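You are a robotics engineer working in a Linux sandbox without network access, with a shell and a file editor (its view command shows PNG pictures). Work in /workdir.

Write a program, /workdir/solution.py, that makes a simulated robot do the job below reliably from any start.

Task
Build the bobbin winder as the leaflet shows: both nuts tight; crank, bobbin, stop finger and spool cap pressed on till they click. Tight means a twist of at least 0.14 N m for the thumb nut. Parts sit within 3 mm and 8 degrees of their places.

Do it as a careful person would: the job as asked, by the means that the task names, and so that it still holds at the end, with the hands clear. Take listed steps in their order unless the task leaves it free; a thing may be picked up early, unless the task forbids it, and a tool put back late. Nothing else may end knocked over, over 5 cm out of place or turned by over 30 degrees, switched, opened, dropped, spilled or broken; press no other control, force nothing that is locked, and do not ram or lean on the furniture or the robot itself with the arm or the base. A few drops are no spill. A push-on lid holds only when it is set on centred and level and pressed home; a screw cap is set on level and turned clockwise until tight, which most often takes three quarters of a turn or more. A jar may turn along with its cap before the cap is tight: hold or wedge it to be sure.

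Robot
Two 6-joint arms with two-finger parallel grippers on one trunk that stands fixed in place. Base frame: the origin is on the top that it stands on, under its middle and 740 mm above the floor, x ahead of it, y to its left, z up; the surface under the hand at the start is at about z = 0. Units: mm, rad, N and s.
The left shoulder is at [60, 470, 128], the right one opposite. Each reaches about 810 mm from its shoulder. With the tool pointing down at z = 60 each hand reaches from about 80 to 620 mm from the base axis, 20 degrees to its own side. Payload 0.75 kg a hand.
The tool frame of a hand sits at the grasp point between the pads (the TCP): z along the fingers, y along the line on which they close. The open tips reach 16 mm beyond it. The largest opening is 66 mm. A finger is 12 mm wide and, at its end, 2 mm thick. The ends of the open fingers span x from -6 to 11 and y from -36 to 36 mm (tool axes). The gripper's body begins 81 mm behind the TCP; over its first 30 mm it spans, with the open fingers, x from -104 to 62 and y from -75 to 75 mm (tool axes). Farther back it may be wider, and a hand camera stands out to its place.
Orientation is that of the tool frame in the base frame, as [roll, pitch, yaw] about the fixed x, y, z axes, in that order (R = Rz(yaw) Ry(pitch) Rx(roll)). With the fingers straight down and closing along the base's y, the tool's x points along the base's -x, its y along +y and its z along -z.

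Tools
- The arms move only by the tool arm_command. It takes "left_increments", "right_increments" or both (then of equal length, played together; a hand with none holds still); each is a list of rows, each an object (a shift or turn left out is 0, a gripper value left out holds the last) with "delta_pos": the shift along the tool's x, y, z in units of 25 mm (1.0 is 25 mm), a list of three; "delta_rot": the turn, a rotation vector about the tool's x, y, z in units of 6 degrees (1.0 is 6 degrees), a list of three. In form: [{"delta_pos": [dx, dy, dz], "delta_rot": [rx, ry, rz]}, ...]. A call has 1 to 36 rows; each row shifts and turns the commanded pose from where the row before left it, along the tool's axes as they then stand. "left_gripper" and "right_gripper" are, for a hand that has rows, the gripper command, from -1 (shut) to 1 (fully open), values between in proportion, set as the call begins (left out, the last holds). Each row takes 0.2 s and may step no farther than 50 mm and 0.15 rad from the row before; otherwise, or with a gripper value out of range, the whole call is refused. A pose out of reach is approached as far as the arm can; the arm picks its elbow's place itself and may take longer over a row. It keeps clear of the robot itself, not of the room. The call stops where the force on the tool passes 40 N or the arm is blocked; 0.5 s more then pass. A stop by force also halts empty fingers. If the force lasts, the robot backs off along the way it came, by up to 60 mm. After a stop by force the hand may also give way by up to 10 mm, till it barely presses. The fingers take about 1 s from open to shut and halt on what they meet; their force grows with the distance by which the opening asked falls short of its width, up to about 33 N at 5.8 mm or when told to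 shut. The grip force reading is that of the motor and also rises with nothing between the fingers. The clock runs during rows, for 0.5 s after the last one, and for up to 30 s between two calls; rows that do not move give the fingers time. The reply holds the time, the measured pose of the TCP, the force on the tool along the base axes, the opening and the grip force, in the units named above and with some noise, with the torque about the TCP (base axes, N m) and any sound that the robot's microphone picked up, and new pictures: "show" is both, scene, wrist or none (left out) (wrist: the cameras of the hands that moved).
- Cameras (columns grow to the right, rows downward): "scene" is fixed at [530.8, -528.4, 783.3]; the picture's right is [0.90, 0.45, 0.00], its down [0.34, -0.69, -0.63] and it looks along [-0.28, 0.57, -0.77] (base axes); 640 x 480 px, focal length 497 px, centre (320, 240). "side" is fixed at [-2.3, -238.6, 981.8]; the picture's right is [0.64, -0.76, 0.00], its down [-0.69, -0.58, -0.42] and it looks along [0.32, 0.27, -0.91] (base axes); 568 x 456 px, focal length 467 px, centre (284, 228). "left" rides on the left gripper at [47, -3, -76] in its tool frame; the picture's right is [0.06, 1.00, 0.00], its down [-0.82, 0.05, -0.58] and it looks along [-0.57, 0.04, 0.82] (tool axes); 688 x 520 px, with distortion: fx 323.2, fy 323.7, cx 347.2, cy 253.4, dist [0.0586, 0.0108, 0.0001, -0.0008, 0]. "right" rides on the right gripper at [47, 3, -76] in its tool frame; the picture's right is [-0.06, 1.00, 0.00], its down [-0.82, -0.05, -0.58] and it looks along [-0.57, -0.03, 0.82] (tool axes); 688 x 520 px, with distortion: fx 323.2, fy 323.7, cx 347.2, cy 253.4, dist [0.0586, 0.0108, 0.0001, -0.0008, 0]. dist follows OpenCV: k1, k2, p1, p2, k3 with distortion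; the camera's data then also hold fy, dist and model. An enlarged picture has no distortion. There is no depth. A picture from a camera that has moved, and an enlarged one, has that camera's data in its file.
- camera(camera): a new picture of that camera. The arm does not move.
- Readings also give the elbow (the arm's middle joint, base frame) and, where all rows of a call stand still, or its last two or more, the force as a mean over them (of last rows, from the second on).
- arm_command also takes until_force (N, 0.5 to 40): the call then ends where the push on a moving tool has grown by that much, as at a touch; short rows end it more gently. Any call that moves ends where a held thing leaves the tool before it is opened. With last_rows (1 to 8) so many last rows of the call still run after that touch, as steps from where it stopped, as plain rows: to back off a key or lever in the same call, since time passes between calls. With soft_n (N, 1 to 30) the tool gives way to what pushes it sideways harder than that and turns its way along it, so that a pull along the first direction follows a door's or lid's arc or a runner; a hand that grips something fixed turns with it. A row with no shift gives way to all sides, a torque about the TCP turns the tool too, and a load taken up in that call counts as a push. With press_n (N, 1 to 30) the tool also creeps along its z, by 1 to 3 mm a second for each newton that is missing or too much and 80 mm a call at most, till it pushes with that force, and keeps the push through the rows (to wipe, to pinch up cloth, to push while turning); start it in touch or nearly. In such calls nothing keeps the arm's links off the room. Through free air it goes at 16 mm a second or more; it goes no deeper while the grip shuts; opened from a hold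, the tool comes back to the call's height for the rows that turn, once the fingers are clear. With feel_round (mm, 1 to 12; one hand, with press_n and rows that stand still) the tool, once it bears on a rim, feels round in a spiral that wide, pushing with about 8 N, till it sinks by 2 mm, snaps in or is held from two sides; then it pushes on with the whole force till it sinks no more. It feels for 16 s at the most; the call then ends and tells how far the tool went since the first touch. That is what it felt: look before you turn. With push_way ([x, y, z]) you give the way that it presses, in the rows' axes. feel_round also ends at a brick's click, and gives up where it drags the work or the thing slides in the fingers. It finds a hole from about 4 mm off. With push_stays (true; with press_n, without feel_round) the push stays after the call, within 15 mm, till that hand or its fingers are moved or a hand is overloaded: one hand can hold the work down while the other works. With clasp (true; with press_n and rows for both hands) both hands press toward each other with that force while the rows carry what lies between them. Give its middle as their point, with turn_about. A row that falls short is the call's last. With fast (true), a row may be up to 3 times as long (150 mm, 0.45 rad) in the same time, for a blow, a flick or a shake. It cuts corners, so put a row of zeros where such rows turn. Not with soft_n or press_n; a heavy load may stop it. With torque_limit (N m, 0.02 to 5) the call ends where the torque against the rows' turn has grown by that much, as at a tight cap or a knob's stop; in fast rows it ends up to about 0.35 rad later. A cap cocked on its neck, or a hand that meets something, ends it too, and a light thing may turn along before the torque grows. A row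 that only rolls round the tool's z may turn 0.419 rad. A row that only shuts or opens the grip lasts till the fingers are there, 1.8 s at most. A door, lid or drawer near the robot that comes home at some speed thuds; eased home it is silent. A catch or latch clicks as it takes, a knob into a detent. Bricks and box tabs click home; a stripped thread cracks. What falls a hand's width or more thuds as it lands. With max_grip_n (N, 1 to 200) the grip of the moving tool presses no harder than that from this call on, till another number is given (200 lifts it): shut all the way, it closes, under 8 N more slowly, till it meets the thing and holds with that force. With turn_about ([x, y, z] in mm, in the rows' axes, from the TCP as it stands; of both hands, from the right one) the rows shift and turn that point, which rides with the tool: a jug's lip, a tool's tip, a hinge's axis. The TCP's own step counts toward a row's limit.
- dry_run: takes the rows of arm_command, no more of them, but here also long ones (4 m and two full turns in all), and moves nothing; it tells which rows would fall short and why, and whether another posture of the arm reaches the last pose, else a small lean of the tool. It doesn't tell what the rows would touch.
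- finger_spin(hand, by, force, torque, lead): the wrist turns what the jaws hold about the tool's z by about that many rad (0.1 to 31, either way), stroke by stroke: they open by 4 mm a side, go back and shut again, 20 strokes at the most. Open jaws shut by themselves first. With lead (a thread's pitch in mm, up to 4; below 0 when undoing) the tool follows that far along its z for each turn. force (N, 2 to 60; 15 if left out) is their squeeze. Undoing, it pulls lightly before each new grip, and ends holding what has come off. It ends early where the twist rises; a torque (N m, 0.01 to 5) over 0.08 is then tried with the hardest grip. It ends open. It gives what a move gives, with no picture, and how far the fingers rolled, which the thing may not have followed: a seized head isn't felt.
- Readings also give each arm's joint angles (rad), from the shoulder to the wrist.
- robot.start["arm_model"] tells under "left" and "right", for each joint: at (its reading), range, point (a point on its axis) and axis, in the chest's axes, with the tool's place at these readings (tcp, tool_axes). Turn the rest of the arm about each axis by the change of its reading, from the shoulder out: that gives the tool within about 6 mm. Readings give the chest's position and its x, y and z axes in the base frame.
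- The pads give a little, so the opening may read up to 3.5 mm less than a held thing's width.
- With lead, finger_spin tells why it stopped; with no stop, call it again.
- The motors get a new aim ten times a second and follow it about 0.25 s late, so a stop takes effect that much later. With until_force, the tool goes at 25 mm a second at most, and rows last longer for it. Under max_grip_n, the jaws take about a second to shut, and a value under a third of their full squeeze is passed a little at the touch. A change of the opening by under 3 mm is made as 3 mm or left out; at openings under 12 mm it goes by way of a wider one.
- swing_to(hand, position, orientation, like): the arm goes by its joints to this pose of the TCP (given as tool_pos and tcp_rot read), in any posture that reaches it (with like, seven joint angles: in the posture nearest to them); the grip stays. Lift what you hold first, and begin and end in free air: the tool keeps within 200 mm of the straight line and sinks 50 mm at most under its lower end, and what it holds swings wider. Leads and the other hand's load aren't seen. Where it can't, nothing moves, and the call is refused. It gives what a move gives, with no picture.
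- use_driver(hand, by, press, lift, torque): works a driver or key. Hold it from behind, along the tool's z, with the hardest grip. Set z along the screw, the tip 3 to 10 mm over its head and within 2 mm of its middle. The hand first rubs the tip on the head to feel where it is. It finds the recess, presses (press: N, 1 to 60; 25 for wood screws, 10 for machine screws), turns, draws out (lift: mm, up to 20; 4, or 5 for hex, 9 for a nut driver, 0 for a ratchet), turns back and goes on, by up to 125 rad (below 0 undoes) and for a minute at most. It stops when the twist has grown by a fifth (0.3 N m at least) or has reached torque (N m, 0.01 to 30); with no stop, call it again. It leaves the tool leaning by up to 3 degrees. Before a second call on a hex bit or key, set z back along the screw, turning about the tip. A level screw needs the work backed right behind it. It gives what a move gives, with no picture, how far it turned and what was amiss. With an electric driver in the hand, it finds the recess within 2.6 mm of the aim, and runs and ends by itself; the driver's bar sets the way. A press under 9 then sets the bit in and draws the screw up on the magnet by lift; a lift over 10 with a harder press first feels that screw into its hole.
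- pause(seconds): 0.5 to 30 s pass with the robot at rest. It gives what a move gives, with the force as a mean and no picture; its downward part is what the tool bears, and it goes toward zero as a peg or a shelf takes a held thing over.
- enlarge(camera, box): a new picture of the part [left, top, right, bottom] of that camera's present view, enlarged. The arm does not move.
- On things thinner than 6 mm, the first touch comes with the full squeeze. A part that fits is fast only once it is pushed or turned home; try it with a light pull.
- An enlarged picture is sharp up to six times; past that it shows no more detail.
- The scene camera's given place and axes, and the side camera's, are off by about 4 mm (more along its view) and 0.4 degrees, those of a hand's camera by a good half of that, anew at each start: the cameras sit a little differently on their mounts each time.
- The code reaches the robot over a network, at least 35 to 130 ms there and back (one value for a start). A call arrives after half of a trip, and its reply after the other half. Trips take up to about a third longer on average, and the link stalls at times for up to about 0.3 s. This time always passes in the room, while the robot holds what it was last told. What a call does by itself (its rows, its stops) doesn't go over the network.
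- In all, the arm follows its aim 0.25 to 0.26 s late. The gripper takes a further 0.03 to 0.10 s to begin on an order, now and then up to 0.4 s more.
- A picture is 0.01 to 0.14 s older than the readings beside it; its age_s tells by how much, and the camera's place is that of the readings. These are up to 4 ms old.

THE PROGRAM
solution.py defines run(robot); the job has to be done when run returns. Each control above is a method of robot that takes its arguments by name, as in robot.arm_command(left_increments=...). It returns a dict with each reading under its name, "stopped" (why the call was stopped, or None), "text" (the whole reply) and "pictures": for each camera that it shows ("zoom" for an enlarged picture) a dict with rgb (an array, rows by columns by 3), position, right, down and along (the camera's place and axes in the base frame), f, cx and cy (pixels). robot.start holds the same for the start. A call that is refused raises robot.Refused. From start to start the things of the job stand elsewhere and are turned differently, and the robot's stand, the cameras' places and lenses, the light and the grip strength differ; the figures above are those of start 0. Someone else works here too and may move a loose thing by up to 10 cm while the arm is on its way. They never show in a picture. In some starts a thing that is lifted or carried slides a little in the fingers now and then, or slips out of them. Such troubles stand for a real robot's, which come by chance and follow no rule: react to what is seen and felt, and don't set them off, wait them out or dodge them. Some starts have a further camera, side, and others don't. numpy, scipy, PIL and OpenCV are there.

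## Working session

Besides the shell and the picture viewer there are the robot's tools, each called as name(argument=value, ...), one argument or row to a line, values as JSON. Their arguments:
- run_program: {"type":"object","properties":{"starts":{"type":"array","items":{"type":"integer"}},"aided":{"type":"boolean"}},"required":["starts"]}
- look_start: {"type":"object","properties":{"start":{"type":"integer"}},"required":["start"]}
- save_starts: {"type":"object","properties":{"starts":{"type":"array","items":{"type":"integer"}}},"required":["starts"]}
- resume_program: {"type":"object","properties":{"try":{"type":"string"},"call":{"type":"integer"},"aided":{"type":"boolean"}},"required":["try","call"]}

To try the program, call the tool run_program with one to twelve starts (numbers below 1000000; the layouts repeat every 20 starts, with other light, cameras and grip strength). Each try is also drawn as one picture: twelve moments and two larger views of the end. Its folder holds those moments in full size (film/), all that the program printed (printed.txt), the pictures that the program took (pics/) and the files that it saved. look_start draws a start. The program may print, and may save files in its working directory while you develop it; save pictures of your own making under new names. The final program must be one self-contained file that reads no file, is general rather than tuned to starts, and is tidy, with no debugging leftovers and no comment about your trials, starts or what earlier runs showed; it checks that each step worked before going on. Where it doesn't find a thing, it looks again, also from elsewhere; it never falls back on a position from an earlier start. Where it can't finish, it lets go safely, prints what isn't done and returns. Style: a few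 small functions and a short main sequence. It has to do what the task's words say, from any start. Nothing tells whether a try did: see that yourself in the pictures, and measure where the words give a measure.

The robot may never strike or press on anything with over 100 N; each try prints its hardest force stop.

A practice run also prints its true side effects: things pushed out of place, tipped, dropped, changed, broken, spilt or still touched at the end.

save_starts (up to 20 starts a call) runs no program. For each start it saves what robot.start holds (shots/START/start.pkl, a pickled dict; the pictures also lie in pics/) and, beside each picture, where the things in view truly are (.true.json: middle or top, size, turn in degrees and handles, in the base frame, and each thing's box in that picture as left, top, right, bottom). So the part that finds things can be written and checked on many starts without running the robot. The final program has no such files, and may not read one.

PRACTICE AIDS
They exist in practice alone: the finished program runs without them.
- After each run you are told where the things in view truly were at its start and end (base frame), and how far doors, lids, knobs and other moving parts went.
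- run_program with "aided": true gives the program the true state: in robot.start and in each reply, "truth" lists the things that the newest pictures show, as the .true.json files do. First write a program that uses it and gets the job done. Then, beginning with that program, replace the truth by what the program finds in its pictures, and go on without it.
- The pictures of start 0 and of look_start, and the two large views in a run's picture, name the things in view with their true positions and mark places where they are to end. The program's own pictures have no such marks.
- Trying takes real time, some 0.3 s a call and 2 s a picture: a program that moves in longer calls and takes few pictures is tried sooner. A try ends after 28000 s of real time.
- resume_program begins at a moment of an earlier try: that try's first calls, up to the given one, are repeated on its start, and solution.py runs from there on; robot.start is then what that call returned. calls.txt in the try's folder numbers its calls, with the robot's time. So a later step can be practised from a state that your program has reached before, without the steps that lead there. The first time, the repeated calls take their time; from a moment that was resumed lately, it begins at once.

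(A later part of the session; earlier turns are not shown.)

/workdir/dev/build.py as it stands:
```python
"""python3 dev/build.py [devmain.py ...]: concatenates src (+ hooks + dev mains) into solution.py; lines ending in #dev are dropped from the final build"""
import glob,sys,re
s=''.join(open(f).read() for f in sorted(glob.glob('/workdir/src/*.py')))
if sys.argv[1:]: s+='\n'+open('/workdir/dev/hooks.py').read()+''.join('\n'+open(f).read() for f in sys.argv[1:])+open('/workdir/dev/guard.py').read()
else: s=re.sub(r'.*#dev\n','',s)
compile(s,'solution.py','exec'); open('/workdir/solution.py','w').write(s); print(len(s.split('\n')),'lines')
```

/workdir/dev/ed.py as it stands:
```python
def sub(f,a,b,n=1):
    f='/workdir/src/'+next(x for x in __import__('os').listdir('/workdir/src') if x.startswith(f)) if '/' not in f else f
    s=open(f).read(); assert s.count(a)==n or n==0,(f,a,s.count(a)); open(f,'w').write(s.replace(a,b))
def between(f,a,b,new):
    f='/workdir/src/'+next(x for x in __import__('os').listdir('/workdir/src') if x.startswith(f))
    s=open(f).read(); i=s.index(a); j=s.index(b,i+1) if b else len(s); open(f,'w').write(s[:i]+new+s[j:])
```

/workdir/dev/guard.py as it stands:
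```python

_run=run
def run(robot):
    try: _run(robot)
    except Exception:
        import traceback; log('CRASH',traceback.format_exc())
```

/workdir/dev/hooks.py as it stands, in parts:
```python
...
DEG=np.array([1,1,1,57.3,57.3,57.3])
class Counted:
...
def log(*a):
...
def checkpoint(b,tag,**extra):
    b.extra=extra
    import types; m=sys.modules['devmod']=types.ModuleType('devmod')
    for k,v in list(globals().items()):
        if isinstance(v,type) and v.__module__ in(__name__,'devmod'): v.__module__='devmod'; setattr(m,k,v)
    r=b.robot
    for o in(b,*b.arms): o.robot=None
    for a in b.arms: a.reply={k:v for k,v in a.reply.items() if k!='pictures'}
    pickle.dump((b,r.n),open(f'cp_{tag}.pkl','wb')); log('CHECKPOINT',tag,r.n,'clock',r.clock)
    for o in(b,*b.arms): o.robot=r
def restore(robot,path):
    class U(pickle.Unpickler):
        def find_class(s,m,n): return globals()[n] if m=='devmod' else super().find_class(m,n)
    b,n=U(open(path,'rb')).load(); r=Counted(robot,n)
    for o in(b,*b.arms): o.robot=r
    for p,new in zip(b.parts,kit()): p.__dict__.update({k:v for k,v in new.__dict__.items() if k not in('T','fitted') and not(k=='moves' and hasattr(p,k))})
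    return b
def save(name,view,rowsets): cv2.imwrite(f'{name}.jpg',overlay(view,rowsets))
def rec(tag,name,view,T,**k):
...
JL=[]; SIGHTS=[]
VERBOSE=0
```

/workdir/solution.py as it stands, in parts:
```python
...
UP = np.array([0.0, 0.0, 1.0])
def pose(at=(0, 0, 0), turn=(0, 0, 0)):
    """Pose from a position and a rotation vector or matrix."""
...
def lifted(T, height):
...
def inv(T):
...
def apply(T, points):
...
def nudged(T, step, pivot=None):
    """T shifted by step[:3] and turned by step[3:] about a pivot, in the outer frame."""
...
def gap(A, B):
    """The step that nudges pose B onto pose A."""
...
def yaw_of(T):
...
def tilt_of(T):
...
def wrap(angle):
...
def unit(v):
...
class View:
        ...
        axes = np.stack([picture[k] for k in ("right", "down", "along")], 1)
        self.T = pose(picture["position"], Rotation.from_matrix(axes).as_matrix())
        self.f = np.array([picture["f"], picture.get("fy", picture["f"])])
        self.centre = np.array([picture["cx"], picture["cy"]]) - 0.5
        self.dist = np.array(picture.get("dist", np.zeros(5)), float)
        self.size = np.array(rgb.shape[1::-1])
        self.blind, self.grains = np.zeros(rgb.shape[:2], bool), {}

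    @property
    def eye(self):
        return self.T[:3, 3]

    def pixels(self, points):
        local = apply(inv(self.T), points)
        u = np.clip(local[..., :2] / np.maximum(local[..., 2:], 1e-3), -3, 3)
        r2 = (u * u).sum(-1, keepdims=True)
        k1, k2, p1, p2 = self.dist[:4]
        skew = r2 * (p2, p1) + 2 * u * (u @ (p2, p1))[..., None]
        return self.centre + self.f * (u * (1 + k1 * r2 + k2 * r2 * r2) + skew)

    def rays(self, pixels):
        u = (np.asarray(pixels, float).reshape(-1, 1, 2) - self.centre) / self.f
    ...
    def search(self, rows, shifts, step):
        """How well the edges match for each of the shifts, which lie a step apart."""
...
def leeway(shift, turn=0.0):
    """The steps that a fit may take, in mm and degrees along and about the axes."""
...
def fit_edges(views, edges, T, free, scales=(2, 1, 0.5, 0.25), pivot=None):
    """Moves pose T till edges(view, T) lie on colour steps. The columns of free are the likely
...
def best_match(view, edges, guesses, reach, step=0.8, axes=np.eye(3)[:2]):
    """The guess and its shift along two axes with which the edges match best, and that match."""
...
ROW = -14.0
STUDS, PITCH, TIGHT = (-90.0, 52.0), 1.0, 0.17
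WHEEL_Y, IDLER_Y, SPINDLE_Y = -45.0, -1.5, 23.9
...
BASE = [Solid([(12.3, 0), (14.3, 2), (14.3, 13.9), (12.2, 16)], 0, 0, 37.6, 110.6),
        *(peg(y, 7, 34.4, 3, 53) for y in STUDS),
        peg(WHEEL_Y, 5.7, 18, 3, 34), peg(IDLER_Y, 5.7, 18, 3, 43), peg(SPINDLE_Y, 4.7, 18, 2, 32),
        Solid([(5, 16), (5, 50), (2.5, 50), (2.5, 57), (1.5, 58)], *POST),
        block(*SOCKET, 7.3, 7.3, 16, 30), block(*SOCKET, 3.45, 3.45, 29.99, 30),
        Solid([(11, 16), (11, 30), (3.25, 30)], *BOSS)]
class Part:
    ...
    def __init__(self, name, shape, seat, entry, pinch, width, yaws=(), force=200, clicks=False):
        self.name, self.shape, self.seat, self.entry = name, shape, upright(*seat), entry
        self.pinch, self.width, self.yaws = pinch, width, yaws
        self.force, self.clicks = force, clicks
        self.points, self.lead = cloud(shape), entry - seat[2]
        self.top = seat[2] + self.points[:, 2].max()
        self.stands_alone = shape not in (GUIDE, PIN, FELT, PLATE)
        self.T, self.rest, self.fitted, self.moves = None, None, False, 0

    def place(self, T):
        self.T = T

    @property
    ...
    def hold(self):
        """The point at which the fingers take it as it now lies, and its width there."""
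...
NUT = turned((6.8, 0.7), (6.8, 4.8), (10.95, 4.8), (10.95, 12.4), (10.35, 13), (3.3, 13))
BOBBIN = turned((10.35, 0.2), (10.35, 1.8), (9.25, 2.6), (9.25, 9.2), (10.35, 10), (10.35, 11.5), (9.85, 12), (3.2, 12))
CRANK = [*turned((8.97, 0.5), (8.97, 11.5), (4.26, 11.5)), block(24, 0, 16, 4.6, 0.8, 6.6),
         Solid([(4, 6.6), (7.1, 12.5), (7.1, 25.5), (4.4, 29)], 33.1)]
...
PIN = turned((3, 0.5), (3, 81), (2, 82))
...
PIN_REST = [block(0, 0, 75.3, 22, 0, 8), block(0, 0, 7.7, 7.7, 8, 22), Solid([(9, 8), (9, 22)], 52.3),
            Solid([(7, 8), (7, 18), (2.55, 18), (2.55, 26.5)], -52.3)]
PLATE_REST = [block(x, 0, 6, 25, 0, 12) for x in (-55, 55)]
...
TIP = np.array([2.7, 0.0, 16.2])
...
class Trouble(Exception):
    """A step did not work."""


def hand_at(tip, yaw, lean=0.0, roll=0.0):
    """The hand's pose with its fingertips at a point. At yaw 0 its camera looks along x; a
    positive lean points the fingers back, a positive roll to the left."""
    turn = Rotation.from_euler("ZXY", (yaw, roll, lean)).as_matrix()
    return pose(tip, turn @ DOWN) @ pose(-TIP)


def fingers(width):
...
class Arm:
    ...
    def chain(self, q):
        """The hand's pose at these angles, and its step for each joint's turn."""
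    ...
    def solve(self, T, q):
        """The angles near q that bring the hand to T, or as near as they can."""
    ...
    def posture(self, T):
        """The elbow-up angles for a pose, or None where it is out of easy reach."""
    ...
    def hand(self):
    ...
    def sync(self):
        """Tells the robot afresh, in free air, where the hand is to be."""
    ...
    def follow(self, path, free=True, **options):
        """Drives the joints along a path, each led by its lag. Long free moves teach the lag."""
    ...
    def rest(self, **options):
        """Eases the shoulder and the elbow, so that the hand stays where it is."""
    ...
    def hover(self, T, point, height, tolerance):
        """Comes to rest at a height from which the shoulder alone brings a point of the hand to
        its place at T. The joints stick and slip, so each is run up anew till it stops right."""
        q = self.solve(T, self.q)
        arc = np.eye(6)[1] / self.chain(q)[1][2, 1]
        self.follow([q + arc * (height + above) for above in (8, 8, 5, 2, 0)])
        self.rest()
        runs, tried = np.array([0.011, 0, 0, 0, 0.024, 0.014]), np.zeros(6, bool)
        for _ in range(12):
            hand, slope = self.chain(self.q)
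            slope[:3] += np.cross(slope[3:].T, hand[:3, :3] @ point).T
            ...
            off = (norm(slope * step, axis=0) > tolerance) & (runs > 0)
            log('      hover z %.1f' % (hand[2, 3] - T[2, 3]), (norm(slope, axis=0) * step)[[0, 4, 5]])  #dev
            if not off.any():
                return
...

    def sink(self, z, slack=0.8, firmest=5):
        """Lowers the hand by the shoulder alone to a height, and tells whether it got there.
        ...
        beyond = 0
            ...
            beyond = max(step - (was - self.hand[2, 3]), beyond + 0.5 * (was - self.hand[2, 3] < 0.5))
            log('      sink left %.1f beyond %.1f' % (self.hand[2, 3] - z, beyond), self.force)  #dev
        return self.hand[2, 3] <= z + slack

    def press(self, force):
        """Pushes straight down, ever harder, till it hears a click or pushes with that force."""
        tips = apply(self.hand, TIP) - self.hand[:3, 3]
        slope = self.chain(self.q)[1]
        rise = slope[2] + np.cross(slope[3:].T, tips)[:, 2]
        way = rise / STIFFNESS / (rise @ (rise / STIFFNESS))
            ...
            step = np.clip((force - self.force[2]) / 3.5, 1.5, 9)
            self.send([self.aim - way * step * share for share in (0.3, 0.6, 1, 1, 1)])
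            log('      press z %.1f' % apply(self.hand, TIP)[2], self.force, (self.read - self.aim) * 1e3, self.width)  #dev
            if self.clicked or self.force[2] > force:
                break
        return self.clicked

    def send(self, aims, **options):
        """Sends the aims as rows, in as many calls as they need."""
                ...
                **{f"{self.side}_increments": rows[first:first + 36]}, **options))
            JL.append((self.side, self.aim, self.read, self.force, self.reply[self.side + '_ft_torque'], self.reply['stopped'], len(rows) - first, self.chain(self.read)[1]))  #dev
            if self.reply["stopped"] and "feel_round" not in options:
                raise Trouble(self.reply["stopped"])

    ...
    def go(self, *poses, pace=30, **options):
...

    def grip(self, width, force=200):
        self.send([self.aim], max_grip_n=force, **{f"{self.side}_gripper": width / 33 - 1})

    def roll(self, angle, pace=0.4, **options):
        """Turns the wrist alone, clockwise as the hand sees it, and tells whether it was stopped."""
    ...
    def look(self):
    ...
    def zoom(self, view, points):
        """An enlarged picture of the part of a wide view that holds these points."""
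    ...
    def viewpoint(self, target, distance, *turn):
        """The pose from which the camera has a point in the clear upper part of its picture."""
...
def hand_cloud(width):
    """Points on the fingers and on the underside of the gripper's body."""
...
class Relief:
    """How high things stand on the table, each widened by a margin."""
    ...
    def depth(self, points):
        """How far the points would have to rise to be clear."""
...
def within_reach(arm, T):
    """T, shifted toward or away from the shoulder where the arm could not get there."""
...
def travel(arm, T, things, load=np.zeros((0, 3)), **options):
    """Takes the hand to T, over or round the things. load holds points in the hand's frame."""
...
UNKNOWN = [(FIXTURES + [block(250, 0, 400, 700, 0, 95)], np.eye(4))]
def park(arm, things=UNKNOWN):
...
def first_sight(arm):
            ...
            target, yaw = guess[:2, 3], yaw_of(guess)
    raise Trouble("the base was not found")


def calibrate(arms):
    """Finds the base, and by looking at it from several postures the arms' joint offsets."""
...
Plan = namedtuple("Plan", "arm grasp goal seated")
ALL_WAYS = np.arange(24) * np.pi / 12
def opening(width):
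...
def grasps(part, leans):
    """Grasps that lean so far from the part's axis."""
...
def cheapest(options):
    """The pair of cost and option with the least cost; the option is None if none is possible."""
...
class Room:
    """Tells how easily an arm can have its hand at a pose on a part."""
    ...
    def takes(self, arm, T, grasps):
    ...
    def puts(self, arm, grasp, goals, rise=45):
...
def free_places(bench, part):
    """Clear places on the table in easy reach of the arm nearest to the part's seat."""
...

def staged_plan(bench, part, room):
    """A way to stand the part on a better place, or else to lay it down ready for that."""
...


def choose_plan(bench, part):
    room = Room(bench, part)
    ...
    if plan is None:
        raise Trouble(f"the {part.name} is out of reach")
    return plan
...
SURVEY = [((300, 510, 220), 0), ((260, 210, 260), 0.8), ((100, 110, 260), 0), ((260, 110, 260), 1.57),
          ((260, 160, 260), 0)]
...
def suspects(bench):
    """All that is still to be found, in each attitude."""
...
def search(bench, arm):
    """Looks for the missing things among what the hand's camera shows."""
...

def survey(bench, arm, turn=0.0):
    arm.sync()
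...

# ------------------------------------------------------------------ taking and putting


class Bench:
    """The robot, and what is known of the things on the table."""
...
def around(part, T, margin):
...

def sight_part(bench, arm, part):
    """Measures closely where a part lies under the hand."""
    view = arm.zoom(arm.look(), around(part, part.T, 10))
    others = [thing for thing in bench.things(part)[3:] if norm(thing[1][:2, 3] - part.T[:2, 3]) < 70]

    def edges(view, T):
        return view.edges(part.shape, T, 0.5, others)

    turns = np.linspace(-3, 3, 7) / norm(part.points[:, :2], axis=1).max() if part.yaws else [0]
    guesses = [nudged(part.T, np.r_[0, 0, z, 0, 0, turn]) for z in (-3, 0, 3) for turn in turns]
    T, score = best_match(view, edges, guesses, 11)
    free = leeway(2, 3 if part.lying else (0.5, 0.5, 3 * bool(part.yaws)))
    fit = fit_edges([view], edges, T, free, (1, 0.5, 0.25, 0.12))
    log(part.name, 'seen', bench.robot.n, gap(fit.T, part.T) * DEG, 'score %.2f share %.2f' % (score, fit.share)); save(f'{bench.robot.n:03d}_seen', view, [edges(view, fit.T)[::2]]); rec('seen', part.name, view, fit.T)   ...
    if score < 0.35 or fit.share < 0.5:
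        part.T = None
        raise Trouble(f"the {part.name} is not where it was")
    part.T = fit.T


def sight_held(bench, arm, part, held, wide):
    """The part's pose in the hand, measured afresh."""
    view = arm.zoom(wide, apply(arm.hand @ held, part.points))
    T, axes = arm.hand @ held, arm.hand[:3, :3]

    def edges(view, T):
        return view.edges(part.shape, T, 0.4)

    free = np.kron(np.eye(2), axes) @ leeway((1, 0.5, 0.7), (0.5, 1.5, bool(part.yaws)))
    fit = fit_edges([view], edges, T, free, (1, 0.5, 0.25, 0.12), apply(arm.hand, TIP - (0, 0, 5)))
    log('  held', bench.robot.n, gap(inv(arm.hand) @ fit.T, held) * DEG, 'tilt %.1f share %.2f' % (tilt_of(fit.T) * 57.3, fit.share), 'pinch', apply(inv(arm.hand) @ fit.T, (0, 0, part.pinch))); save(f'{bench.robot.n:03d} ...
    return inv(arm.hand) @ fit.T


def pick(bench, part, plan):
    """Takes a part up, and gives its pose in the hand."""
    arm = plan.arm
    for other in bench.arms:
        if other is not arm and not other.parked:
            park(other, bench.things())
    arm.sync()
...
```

```bash
cd /workdir && cp -r src /tmp/src_ctx4 && python3 - <<'E'
exec(open('dev/ed.py').read())
sub('40','(9.85, 12), (3.2, 12))','(9.85, 12),\n                (4.1, 12), (2.85, 10.8))')
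sub('50','''    def grip(self, width, force=200):''','''    def rise(self, height, pace=6):
        """Lifts the hand straight up, as far as the arm allows."""
        path = [self.q]
        for share in np.linspace(0, 1, int(abs(height) / pace) + 2)[1:]:
            q = self.solve(lifted(self.hand, share * height), path[-1])
            path.append(q if q[1] > -0.9 and q[2] > 0.15 else path[-1])
        self.follow(path[1:], free=False)

    def grip(self, width, force=200):''')
sub('50','''    @property
    def parked(self):''','''    @property
    def tips(self):
        return apply(self.hand, TIP)

    @property
    def parked(self):''')
sub('50','''        tips = apply(self.hand, TIP) - self.hand[:3, 3]
        slope = self.chain(self.q)[1]
        rise = slope[2] + np.cross(slope[3:].T, tips)[:, 2]''','''        slope = self.chain(self.q)[1]
        rise = slope[2] + np.cross(slope[3:].T, self.tips - self.hand[:3, 3])[:, 2]''')
sub('50','''            self.send([self.aim - way * step * share for share in (0.3, 0.6, 1, 1, 1)])
''','''            self.send([self.aim - way * step * share for share in (0.3, 0.6, 1, 1, 1)], may_stop=True)
''')
sub('50','''            if self.clicked or self.force[2] > force:
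                break
        return self.clicked
''','''            if self.clicked or self.reply["stopped"] or self.force[2] > force:
                return
''')
sub('50','def send(self, aims, **options):','def send(self, aims, may_stop=False, **options):')
sub('50','''and "feel_round" not in options:''','''and not may_stop:''')
sub('50',"            log('      hover z","            VERBOSE and log('      hover z")
sub('50',"            log('      sink left","            VERBOSE and log('      sink left")
sub('50',"            JL.append(","            VERBOSE and JL.append(")
between('75','def survey',None,'''def make_way(bench, arm):
    """Gets the other arm out of this one's way."""
    for other in bench.arms:
        if other is not arm and not other.parked:
            park(other, bench.things())
    arm.sync()


def look_from(bench, arm, poses):
    """Searches from one pose after the other for as long as something is missing."""
    things = bench.things() + UNKNOWN
    relief, points = Relief(things, 12), hand_cloud(66)
    for T in poses:
        if suspects(bench) and arm.posture(T) is not None and relief.depth(apply(T, points)) < -10:
            make_way(bench, arm)
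            travel(arm, T, things)
            if arm.width < 60:
                arm.grip(66)
            search(bench, arm)


def survey(bench, turn=0.0):
    """Searches the whole table."""
    for arm in bench.arms:
        look_from(bench, arm, [hand_at((x, y * arm.sign, z - 80 * abs(turn)), (yaw + turn) * arm.sign, 0.5)
                               for (x, y, z), yaw in SURVEY])


def find(bench, part):
    """Makes sure that the part's place is known: searches where it was last, then all over."""
    if part.T is None and part.last is not None:
        spot = part.last * (1, 1, 0)
        arm = min(bench.arms, key=lambda arm: norm(arm.shoulder - spot))
        ways = [[arm.viewpoint(spot, 270, yaw * arm.sign, lean) for lean in (0.4, 0.1, -0.2, -0.5, 0.7)]
                for yaw in (0, -1.57, 1.57, -0.8, 0.8, -2.4)]
        ways = [[T for T in way if arm.posture(T) is not None][:1] for way in ways]
        look_from(bench, arm, sum(ways, [])[:4])
    for turn in (0, 0.6, -0.6):
        if part.T is None:
            survey(bench, turn)
    if part.T is None:
        raise Failure(f"the {part.name} was not found")
''')
sub('50','''def hand_at(''','''class Failure(Exception):
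    """The job cannot be finished."""


def hand_at(''')
sub('50','"""A step did not work."""','"""A step did not work, and may be tried again."""')
sub('40','''self.T, self.rest, self.fitted, self.moves = None, None, False, 0

    def place(self, T):
        self.T = T
''','''self.T, self.last, self.rest, self.fitted, self.moves = None, None, None, False, 0

    def place(self, T):
        self.T = T

    def lose(self, near):
        self.T, self.last = None, near
''')
between('80','def sight_part',None,'''def sight_part(bench, arm, part):
    """Measures closely where a part lies under the hand."""
    view = arm.zoom(arm.look(), around(part, part.T, 12))
    others = [thing for thing in bench.things(part)[3:] if norm(thing[1][:2, 3] - part.T[:2, 3]) < 70]

    def edges(view, T):
        return view.edges(part.shape, T, 0.5, others)

    is_round = not part.yaws and not part.lying
    turns = [0] if is_round else np.linspace(-3, 3, 7) / norm(part.points, axis=1).max()
    guesses = [nudged(part.T, np.r_[0, 0, z, 0, 0, turn]) for z in (-3, 0, 3) for turn in turns]
    T, score = best_match([view], edges, guesses, 12)
    free = leeway(2, 3 if part.lying else (0.5, 0.5, 3 * bool(part.yaws)))
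    fit = fit_edges([view], edges, T, free, (1, 0.5, 0.25, 0.12))
    log('  seen', bench.robot.n, gap(fit.T, part.T) * DEG, 'score %.2f share %.2f' % (score, fit.share)); save(f'{bench.robot.n:04d}_seen', view, [edges(view, fit.T)[::2]]); rec('seen', part.name, view, fit.T)  #dev
    if score < 0.35 or fit.share < 0.5:
        part.lose(part.T[:3, 3])
        if part.rest:
            part.rest.place(None)
        raise Trouble(f"the {part.name} is not where it was")
    part.T = fit.T


def sight_held(arm, part, held, wide):
    """The part's pose in the hand, measured afresh: it may have slid or swung between the pads."""
    T, axes, pinch = arm.hand @ held, arm.hand[:3, :3], apply(arm.hand, TIP - (0, 0, 5))
    view = arm.zoom(wide, around(part, T, 2))

    def edges(view, T):
        return view.edges(part.shape, T, 0.4)

    swings = [nudged(T, np.r_[x * axes[:, 0], turn * axes[:, 1]], pinch)
              for x in (-3, 0, 3) for turn in np.linspace(-0.24, 0.24, 9)]
    free = np.kron(np.eye(2), axes) @ leeway((1, 0.5, 0.7), (0.5, 1.5, bool(part.yaws)))
    kept, slid = (fit_edges([view], edges, guess, free, (1, 0.5, 0.25, 0.12), pinch)
                  for guess in (T, best_match([view], edges, swings, 7, 0.6, axes.T[1:])[0]))
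    fit = slid if slid.share > kept.share + 0.03 else kept
    log('  held', arm.robot.n, gap(inv(arm.hand) @ fit.T, held) * DEG, 'tilt %.1f share %.2f %.2f' % (tilt_of(fit.T) * 57.3, kept.share, slid.share), 'pinch', apply(inv(arm.hand) @ fit.T, part.hold[:3] if part.T is not None else (0, 0, part.pinch))); save(f'{arm.robot.n:04d}_held', view, [edges(view, fit.T)[::2]]); rec('held', part.name, view, fit.T, hand=arm.hand, guess=T)  #dev
    return inv(arm.hand) @ fit.T


def base_edges(bench, *hiding):
    """The edges of the base and what is fitted to it, as a function of view and pose."""
    shapes = [(BASE, np.eye(4))] + [(part.shape, part.seat) for part in bench.parts if part.fitted]

    def edges(view, T):
        placed = [(shape, T @ seat) for shape, seat in shapes]
        solid = [*hiding, (BASE[1:], placed[0][1])] + placed[1:]
        return np.vstack([view.edges(shape, at, 0.7, [s for s in solid if s[1] is not at])
                          for shape, at in placed])
    return edges


def sight_base(bench, arm, wide, spot, *hiding):
    """The base's pose as this hand's camera sees it round a spot in the base's frame."""
    spot, edges = apply(bench.base, spot), base_edges(bench, *hiding)
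    box = np.array([(x, y, z) for x in (-32, 32) for y in (-32, 32) for z in (-25, 0)])
    view = arm.zoom(wide, spot + box)
    fit = fit_edges([view, wide], edges, bench.base, leeway(3, 0.5), (2, 1, 0.5, 0.25, 0.15), spot)
    if fit.share < 0.58:
        turns = [nudged(bench.base, np.r_[0, 0, 0, 0, 0, turn], spot) for turn in np.linspace(-0.1, 0.1, 9)]
        guess = best_match([wide], edges, turns, 16, 1)[0]
        fit = max(fit, fit_edges([view, wide], edges, guess, leeway(3, 0.5), (1, 0.5, 0.25, 0.15), spot),
                  key=lambda fit: fit.share)
    log('  base', bench.robot.n, np.r_[apply(fit.T @ inv(bench.base), spot) - spot, gap(fit.T, bench.base)[3:]] * DEG, 'share %.2f' % fit.share); save(f'{bench.robot.n:04d}_base', view, [edges(view, fit.T)[::2]])  #dev
    if fit.share < 0.45:
        raise Trouble("the base is not where it was")
    shift = spot - apply(fit.T @ inv(bench.base), spot)
    bench.base = nudged(bench.base, np.r_[-shift[:2], 0, 0, 0, wrap(yaw_of(fit.T) - yaw_of(bench.base))], spot)
    return fit.T, view


def sight_mate(bench, part, base, view, *hiding):
    """How far the tip of a loose shaft or pin that the part goes on stands off its place."""
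    below = [other for other in bench.parts if other.fitted and norm((other.seat - part.seat)[:2, 3]) < 1]
    mate = max(below, key=lambda other: other.top, default=None)
    if mate is None:
        return np.eye(4)
    T = base @ mate.seat

    def edges(view, at):
        rows = view.edges(mate.shape, at, 0.2, hiding)
        return rows[rows[:, 2] > T[2, 3] + mate.points[:, 2].max() - 10]

    guess = best_match([view], edges, [T], 4 if mate.shape is PIN else 1, 0.25)[0]
    fit = fit_edges([view], edges, guess, leeway((1, 1, 0.1)), (0.5, 0.25, 0.12))
    log('  mate', mate.name, gap(fit.T, T)[:3], 'share %.2f' % fit.share); save(f'{bench.robot.n:04d}_mate', view, [edges(view, fit.T)[::2]])  #dev
    return fit.T @ inv(T) if fit.share > 0.5 else np.eye(4)


def sight_seated(bench, arm, part):
    """Looks at a part that was let go on its mate. Gives its seat and its step from there."""
    wide = arm.look()
    base = sight_base(bench, arm, wide, part.seat[:3, 3], (part.shape, bench.base @ part.seat))[0]
    seat = base @ part.seat
    view = arm.zoom(wide, np.vstack([around(part, lifted(seat, z), 4) for z in (0, min(part.lead, 25))]))
    others = [(BASE[1:], base)] + [(other.shape, base @ other.seat) for other in bench.parts if other.fitted]

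    def edges(view, T):
        return view.edges(part.shape, T, 0.4, others)

    guesses = [lifted(seat, z) for z in np.arange(-1, part.lead + 2, 0.7)]
    guess, score = best_match([view], edges, guesses, 0.8)
    free = leeway((0.5, 0.5, 2), (1, 1, 4 * bool(part.yaws)))
    fit = fit_edges([view], edges, guess, free, (1, 0.5, 0.25, 0.12))
    log('  inspect', bench.robot.n, gap(fit.T, seat) * DEG, 'score %.2f share %.2f' % (score, fit.share)); save(f'{bench.robot.n:04d}_insp', view, [edges(view, fit.T)[::2]]); part.shape is NUT or rec('insp', part.name, view, fit.T, seat=seat)  #dev
    return seat, gap(fit.T, seat) if score > 0.3 and fit.share > 0.45 else None

# ------------------------------------------------------------------ taking and putting


def pick(bench, part, plan):
    """Takes a part up, and gives its pose in the hand."""
    arm, width = plan.arm, part.hold[3]
    make_way(bench, arm)
    arm.grip(opening(width))
    tips = apply(part.T @ plan.grasp, TIP)[2]
    rise = max(apply(part.T, part.points)[:, 2].max() - tips + 12, 30)
    travel(arm, lifted(part.T @ plan.grasp, rise), bench.things())
    sight_part(bench, arm, part)
    T = part.T @ plan.grasp
    arm.go(lifted(T, rise - 6), lifted(T, 14), pace=8)
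    arm.hover(T, TIP, 6, 0.9)
    arm.sink(T[2, 3], firmest=3)
    arm.rest()
    arm.grip(0, part.force)
    log('  grasp', gap(arm.hand, T) * DEG, 'width', arm.width)  #dev
    if not -4 < arm.width - width < 1.5:
        raise Trouble(f"the fingers missed the {part.name}")
    held = inv(arm.hand) @ part.T
    part.rest = None
    arm.rise(22, 5)
    return pose((0, -apply(held @ plan.grasp, TIP)[1], 0)) @ held


def let_go(arm, width):
    arm.rest()
    arm.grip(width)
    arm.rise(40)


def set_down(bench, part, plan, held):
    """Puts the part on the free place that the plan names."""
    arm, width = plan.arm, part.hold[3]
    travel(arm, lifted(plan.goal @ inv(held), 25), bench.things(part), apply(held, part.points))
    held = sight_held(arm, part, held, arm.look())
    T = plan.goal @ inv(held)
    arm.hover(T, TIP, 6, 2)
    arm.sink(T[2, 3] - 5, firmest=3.5)
    log('  set down', gap(arm.hand @ held, plan.goal) * DEG, arm.force)  #dev
    part.T, part.moves = pose(gap(arm.hand @ held, plan.goal)[:3] * (1, 1, 0)) @ plan.goal, part.moves + 1
    let_go(arm, opening(width))


def line_up(bench, part, plan, held):
    """Carries the part to where the camera sees both it and its seat. Gives the hand's pose
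    with the part seated, and the part's pose in the hand."""
    arm, things, load = plan.arm, bench.things(part), apply(held, part.points)
    T = lifted(bench.base @ plan.goal @ inv(held), part.lead + 12)
    aside = min(norm(part.points[:, :2], axis=1).max(), 27) + 8
    beside = pose(-aside * unit(T[:3, 0] * (1, 1, 0))) @ T
    points = apply(beside, np.vstack([load, hand_cloud(arm.width)]))
    beside = within_reach(arm, lifted(beside, max(Relief(things, 6).depth(points) + 8, 0)))
    travel(arm, beside, things, load)
    wide = arm.look()
    held = sight_held(arm, part, held, wide)
    in_hand = part.shape, arm.hand @ held
    base, view = sight_base(bench, arm, wide, (*part.seat[:2, 3], part.entry), in_hand)
    seated = sight_mate(bench, part, base, view, in_hand) @ base @ plan.goal @ inv(held)
    arm.go(lifted(seated, max(beside[2, 3] - seated[2, 3], part.lead + 14)), pace=8)
    return seated, held


def engage(arm, part, seated, held, feel):
    """Starts the part on its mate, if asked feeling for it, and tells whether it went on."""
    entry = lifted(seated, part.lead)
    def st(tag): log('  ', tag, arm.robot.n, np.r_[apply(arm.hand, held[:3, 3]) - apply(entry, held[:3, 3]), gap(arm.hand, entry)[3:]] * DEG, 'F', arm.force, 'w', arm.width)  #dev
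    engage.st = st  #dev
    arm.hover(entry, held[:3, 3], 5, 0.45)
    went = arm.sink(entry[2, 3] - 4.5, 1.8)
    st('engage %s' % went)  #dev
    if feel and not went:
        arm.send([arm.aim], may_stop=True, press_n=5, feel_round=3, push_way=(-arm.hand[2, :3]).tolist())
        went = arm.hand[2, 3] < entry[2, 3] - 2.7
        st('felt %s' % went)  #dev
    return went


def put_on(bench, part, plan, held):
    """Gets the held part onto its mate, down as far as it goes, and lets it go."""
    arm = plan.arm
    for attempt in range(6):
        seated, held = line_up(bench, part, plan, held)
        if engage(arm, part, seated, held, attempt >= 2):
            break
        arm.rise(14, 4)
        arm.sync()
    else:
        raise Trouble(f"the {part.name} would not go on")
    if part.shape is NUT:
        arm.rest()
        arm.roll(WIND - arm.q[5], 0.2, torque_limit=0.05)
    else:
        arm.go(lifted(seated, -1), pace=4, free=False)
        engage.st('down lead %.1f' % part.lead)  #dev
    arm.rest()
    arm.grip(part.width + 6 if part.shape is NUT else opening(part.width))

# ------------------------------------------------------------------ making fast


def straddle(arm, T, point):
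    """Brings the hand down, turned as it is, till one of its points is at the origin of T."""
    goal = pose(T[:3, 3] - apply(arm.hand, point)) @ arm.hand
    arm.go(lifted(goal, max(arm.hand[2, 3] - goal[2, 3], 14)), lifted(goal, 14), pace=8)
    arm.hover(goal, point, 5, 0.7)
    arm.sink(goal[2, 3], firmest=3)


def turn_nut(arm, part, T, home):
    """Gives the nut at T one stroke of the wrist, or with the hardest grip the last twist if it
    is nearly home. Tells whether it met resistance."""
    level = hand_at((0, 0, 0), yaw_of(arm.hand) + np.pi)
    arm.go(pose(arm.hand[:3, 3], level[:3, :3]))
    straddle(arm, lifted(T, 5.5), np.array([1.0, 0, TIP[2]]))
    arm.grip(0, 200 if home else 15)
    if arm.width < part.width - 4:
        raise Trouble("the fingers missed the nut")
    arm.rest()
    tight = tighten(arm) if home else False
    stopped = tight or arm.roll(WIND - arm.q[5], 0.2, torque_limit=0.05)
    log('   stroke', arm.robot.n, apply(arm.hand, (1.0, 0, 16.2)) - T[:3, 3], 'q6 %.2f' % arm.q[5], arm.force, arm.twist, arm.width, stopped)  #dev
    arm.grip(part.width + 6)
    return stopped, tight


def tighten(arm):
    """Turns slowly on till the pads slip, and tells whether the twist was enough."""
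    twists = []
    for _ in range(6):
        arm.roll(0.07, 0.025)
        twists.append(arm.twist)
    log('   tighten', arm.robot.n, twists, arm.width)  #dev
    arm.roll(-0.015)
    return sorted(twists)[-2] > TIGHT


def push_home(arm, part, T):
    """Presses the part at T down with the tips of the half shut fingers."""
    hole, top = part.face
    arm.grip(hole + 3)
    straddle(arm, lifted(T, top), TIP + (np.clip(-30 * arm.hand[2, 0], -4, 4), 0, 0))
    arm.press(36 if part.clicks else 12)
    arm.rest()


def make_fast(bench, arm, part):
    """Works on a part that is on its mate till it is home. Tells whether it is on there at all."""
    stopped = tight = False
    for _ in range(22 if part.shape is NUT else 5):
        arm.rise(bench.base[2, 3] + part.top + 24 - arm.tips[2] + 6 * (part.shape is NUT))
        if part.shape is NUT and not tight:
            arm.roll(-WIND * (not stopped) - arm.q[5])
        arm.sync()
        if part.shape is not NUT and arm.width < part.width:
            arm.grip(opening(part.width))
        seat, step = sight_seated(bench, arm, part)
        if step is None:
            return False
        if step[2] < 2.2 and (tight if part.shape is NUT else arm.clicked or not part.clicks):
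            return True
        try:
            if part.shape is NUT:
                stopped, tight = turn_nut(arm, part, lifted(seat, max(step[2], 0)), stopped and not tight)
            else:
                push_home(arm, part, lifted(seat, max(step[2], 0)))
        except Trouble as trouble:
            print(trouble)
            log('TROUBLE', trouble)  #dev
            arm.grip(part.width + 6)
    raise Failure(f"the {part.name} did not go home")

# ------------------------------------------------------------------ the job


def holding(arm, part):
    return arm.reply[f"{arm.side}_grasp_force"] > 2 and -4 < arm.width - part.hold[3] < 1.5


def recover(bench, part, plan, held):
    """Frees the hand after a trouble: what it still holds is put on the table."""
    arm = plan.arm
    arm.rest()
    if held is not None and holding(arm, part):
        arm.rise(25, 4)
        arm.sync()
        plan = standing_plan(bench, part, arm, inv(held), Room(bench, part))
        if plan is not None:
            set_down(bench, part, plan, held)
            return
    if held is not None or not part.rest and arm.width < 3:
        part.lose(arm.tips)
    arm.grip(max(arm.width, opening(part.width)))
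    arm.rise(50)


def build_in(bench, part):
    """Brings a part to its place and makes it fast there, starting anew after any trouble."""
    for _ in range(10):
        find(bench, part)
        plan, held = choose_plan(bench, part), None
        log('PLAN', part.name, plan.arm.side, bench.robot.n, 'seated' if plan.seated else plan.goal[:3, 3], 'yaw %.0f %.0f lean %.0f' % ((yaw_of(part.T @ plan.grasp) * 57.3 + 180) % 360, (yaw_of(plan.goal @ plan.grasp) * 57.3 + 180) % 360, 180 - tilt_of(plan.grasp) * 57.3))  #dev
        try:
            held = pick(bench, part, plan)
            if not plan.seated:
                set_down(bench, part, plan, held)
                continue
            plan.arm.clicked = False
            put_on(bench, part, plan, held)
            part.fitted = make_fast(bench, plan.arm, part)
            if part.fitted:
                return
            part.lose(plan.arm.tips)
        except Trouble as trouble:
            print(trouble)
            log('TROUBLE', trouble, plan.arm.tips, plan.arm.width, plan.arm.reply[plan.arm.side + '_grasp_force'])  #dev
            recover(bench, part, plan, held)
    raise Failure(f"the {part.name} could not be fitted")


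def withdraw(bench):
    """Opens the hands and takes them clear of the work."""
    for arm in bench.arms:
        if not arm.parked:
            arm.rise(30)
            park(arm, UNKNOWN if bench.base is None else bench.things() + UNKNOWN)


def run(robot):
    robot = Counted(robot)  #dev
    bench = Bench(robot)
    bench = resumed(robot) or bench  #dev
    try:
      if bench.base is None:  #dev
        for arm in bench.arms:
            park(arm)
        bench.base, bench.leaflet = calibrate(bench.arms)
        survey(bench)
        checkpoint(bench, 'found')  #dev
      if True:  #dev
        for part in bench.parts:
            if part.fitted: continue  #dev
            build_in(bench, part)
            checkpoint(bench, str(bench.parts.index(part)))  #dev
    except (Trouble, Failure, robot.Refused) as failure:
        print("Stopped:", failure)
        log('FAILED', failure)  #dev
        print("Not done:", ", ".join(part.name for part in bench.parts if not part.fitted))
    withdraw(bench)
    log('END', robot.clock)  #dev
''')
sub('80','taking and putting\n\n\nclass Bench','measuring closely\n\n\nclass Bench')
sub('40','STUDS, PITCH, TIGHT = (-90.0, 52.0), 1.0, 0.17','STUDS, TIGHT, WIND = (-90.0, 52.0), 0.17, 2.7')
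sub('40','''        self.stands_alone =''','''        self.face = 2 * shape[0].profile[-1][0], shape[0].profile[-1][1]
        self.stands_alone =''')
between('70','def staged_plan','def choose_plan','''def standing_plan(bench, part, arm, grasp, room, raising=None):
    """A way to stand the part on a free place, or to lay it there ready for one of the raising grasps."""
    attitude = np.eye(4) if raising is None else pose(-part.T[:3, 3] * (1, 1, 0)) @ part.T
    for place in free_places(bench, part)[:120:3]:
        goals = [pose(place, yaw * UP) @ attitude for yaw in ALL_WAYS[::2]]
        if raising is not None:
            goals = [goal for goal in goals if cheapest(room.takes(arm, goal, raising))[0] < 1]
        cost, goal = cheapest(room.puts(arm, grasp, goals))
        if cost < 2.5:
            return Plan(arm, grasp, goal, False)
    return None


def staged_plan(bench, part, room):
    """A way to stand the part on a better place, or else to lay it down ready for that."""
    raising = grasps(part, (-0.75, 0.75))
    groups = [raising, grasps(part, (-1.57, 1.57)), grasps(part, (-1.25, 1.25, -1.9, 1.9))]
    if not part.lying:
        groups = [grasps(part, {-lean, lean}) for lean in (0, 0.15, 0.3, 0.45, 0.6, 0.75)]
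    for tight, group, arm in ((t, g, a) for t in (2.5, 6) for g in groups for a in bench.arms):
        cost, grasp = cheapest(room.takes(arm, part.T, group))
        stands = not part.lying or group is raising
        plan = cost < tight and standing_plan(bench, part, arm, grasp, room, None if stands else raising)
        if plan:
            return plan
    return None


''')
sub('70','raise Trouble(f"the {part.name} is out of reach")','raise Failure(f"the {part.name} is out of reach")')
sub('60','raise Trouble("the base was not found")','raise Failure("the base was not found")')
s=open('dev/hooks.py').read()
s=s.replace("if k not in('T','fitted') and not(k=='moves' and hasattr(p,k))})","if k not in('T','fitted','moves','rest','last') or not hasattr(p,k)})\n    for x,sh in zip(b.rests,(PLATE_REST,PIN_REST)): x.shape=sh")
s=s.replace("b,n=U(open(path,'rb')).load(); r=Counted(robot,n)","b,n=U(open(path,'rb')).load(); r=robot; r.n=n")
s+='''def resumed(robot):
    log('START',time.strftime('%X'))
    path=open('/workdir/dev/resume.txt').read().strip()
    return restore(robot,path) if path and robot.start['clock']>0 else None
'''
s=s.replace("log('CHECKPOINT',tag,r.n,'clock',r.clock)","log('CHECKPOINT',tag,r.n,'clock',r.clock,time.strftime('%X'),'cpu %.0f'%time.process_time())")
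open('dev/hooks.py','w').write(s)
E
: > dev/resume.txt; : > dev/m_none.py; python3 dev/build.py dev/m_none.py; python3 -m pyflakes solution.py 2>&1 | head; grep -n "grasp" runs/028_start1/log.txt | head -3; grep -h "call .*|" runs/02[3-8]*/log.txt | cut -d'|' -f2 | sed 's/[0-9.]\+/N/g' | cut -c1-260 | sort | uniq -c | sort -rn | head -20
```

```text
1710 lines
python3.13: No module named pyflakes
10:  grasp [-0.42  0.28 -0.38  0.08 -0.21 -0.71] width 5.0
38:  grasp [ 0.58  0.14 -0.88 -0.16  0.28  0.5 ] width 4.6
58:  grasp [ 1.28 -0.52  0.33 -0.09 -0.51 -0.06] width 33.7
      5  clock: N / right joints allow a turn about the tool's z of: [N, -N] / stopped in row N (right hand): the torque grew by the amount asked; the commanded pose is now the measured one
      4  clock: N / right joints allow a turn about the tool's z of: [N, -N] / heard: snap
      2  clock: N / left joints allow a turn about the tool's z of: [N, -N] / heard: snap
```

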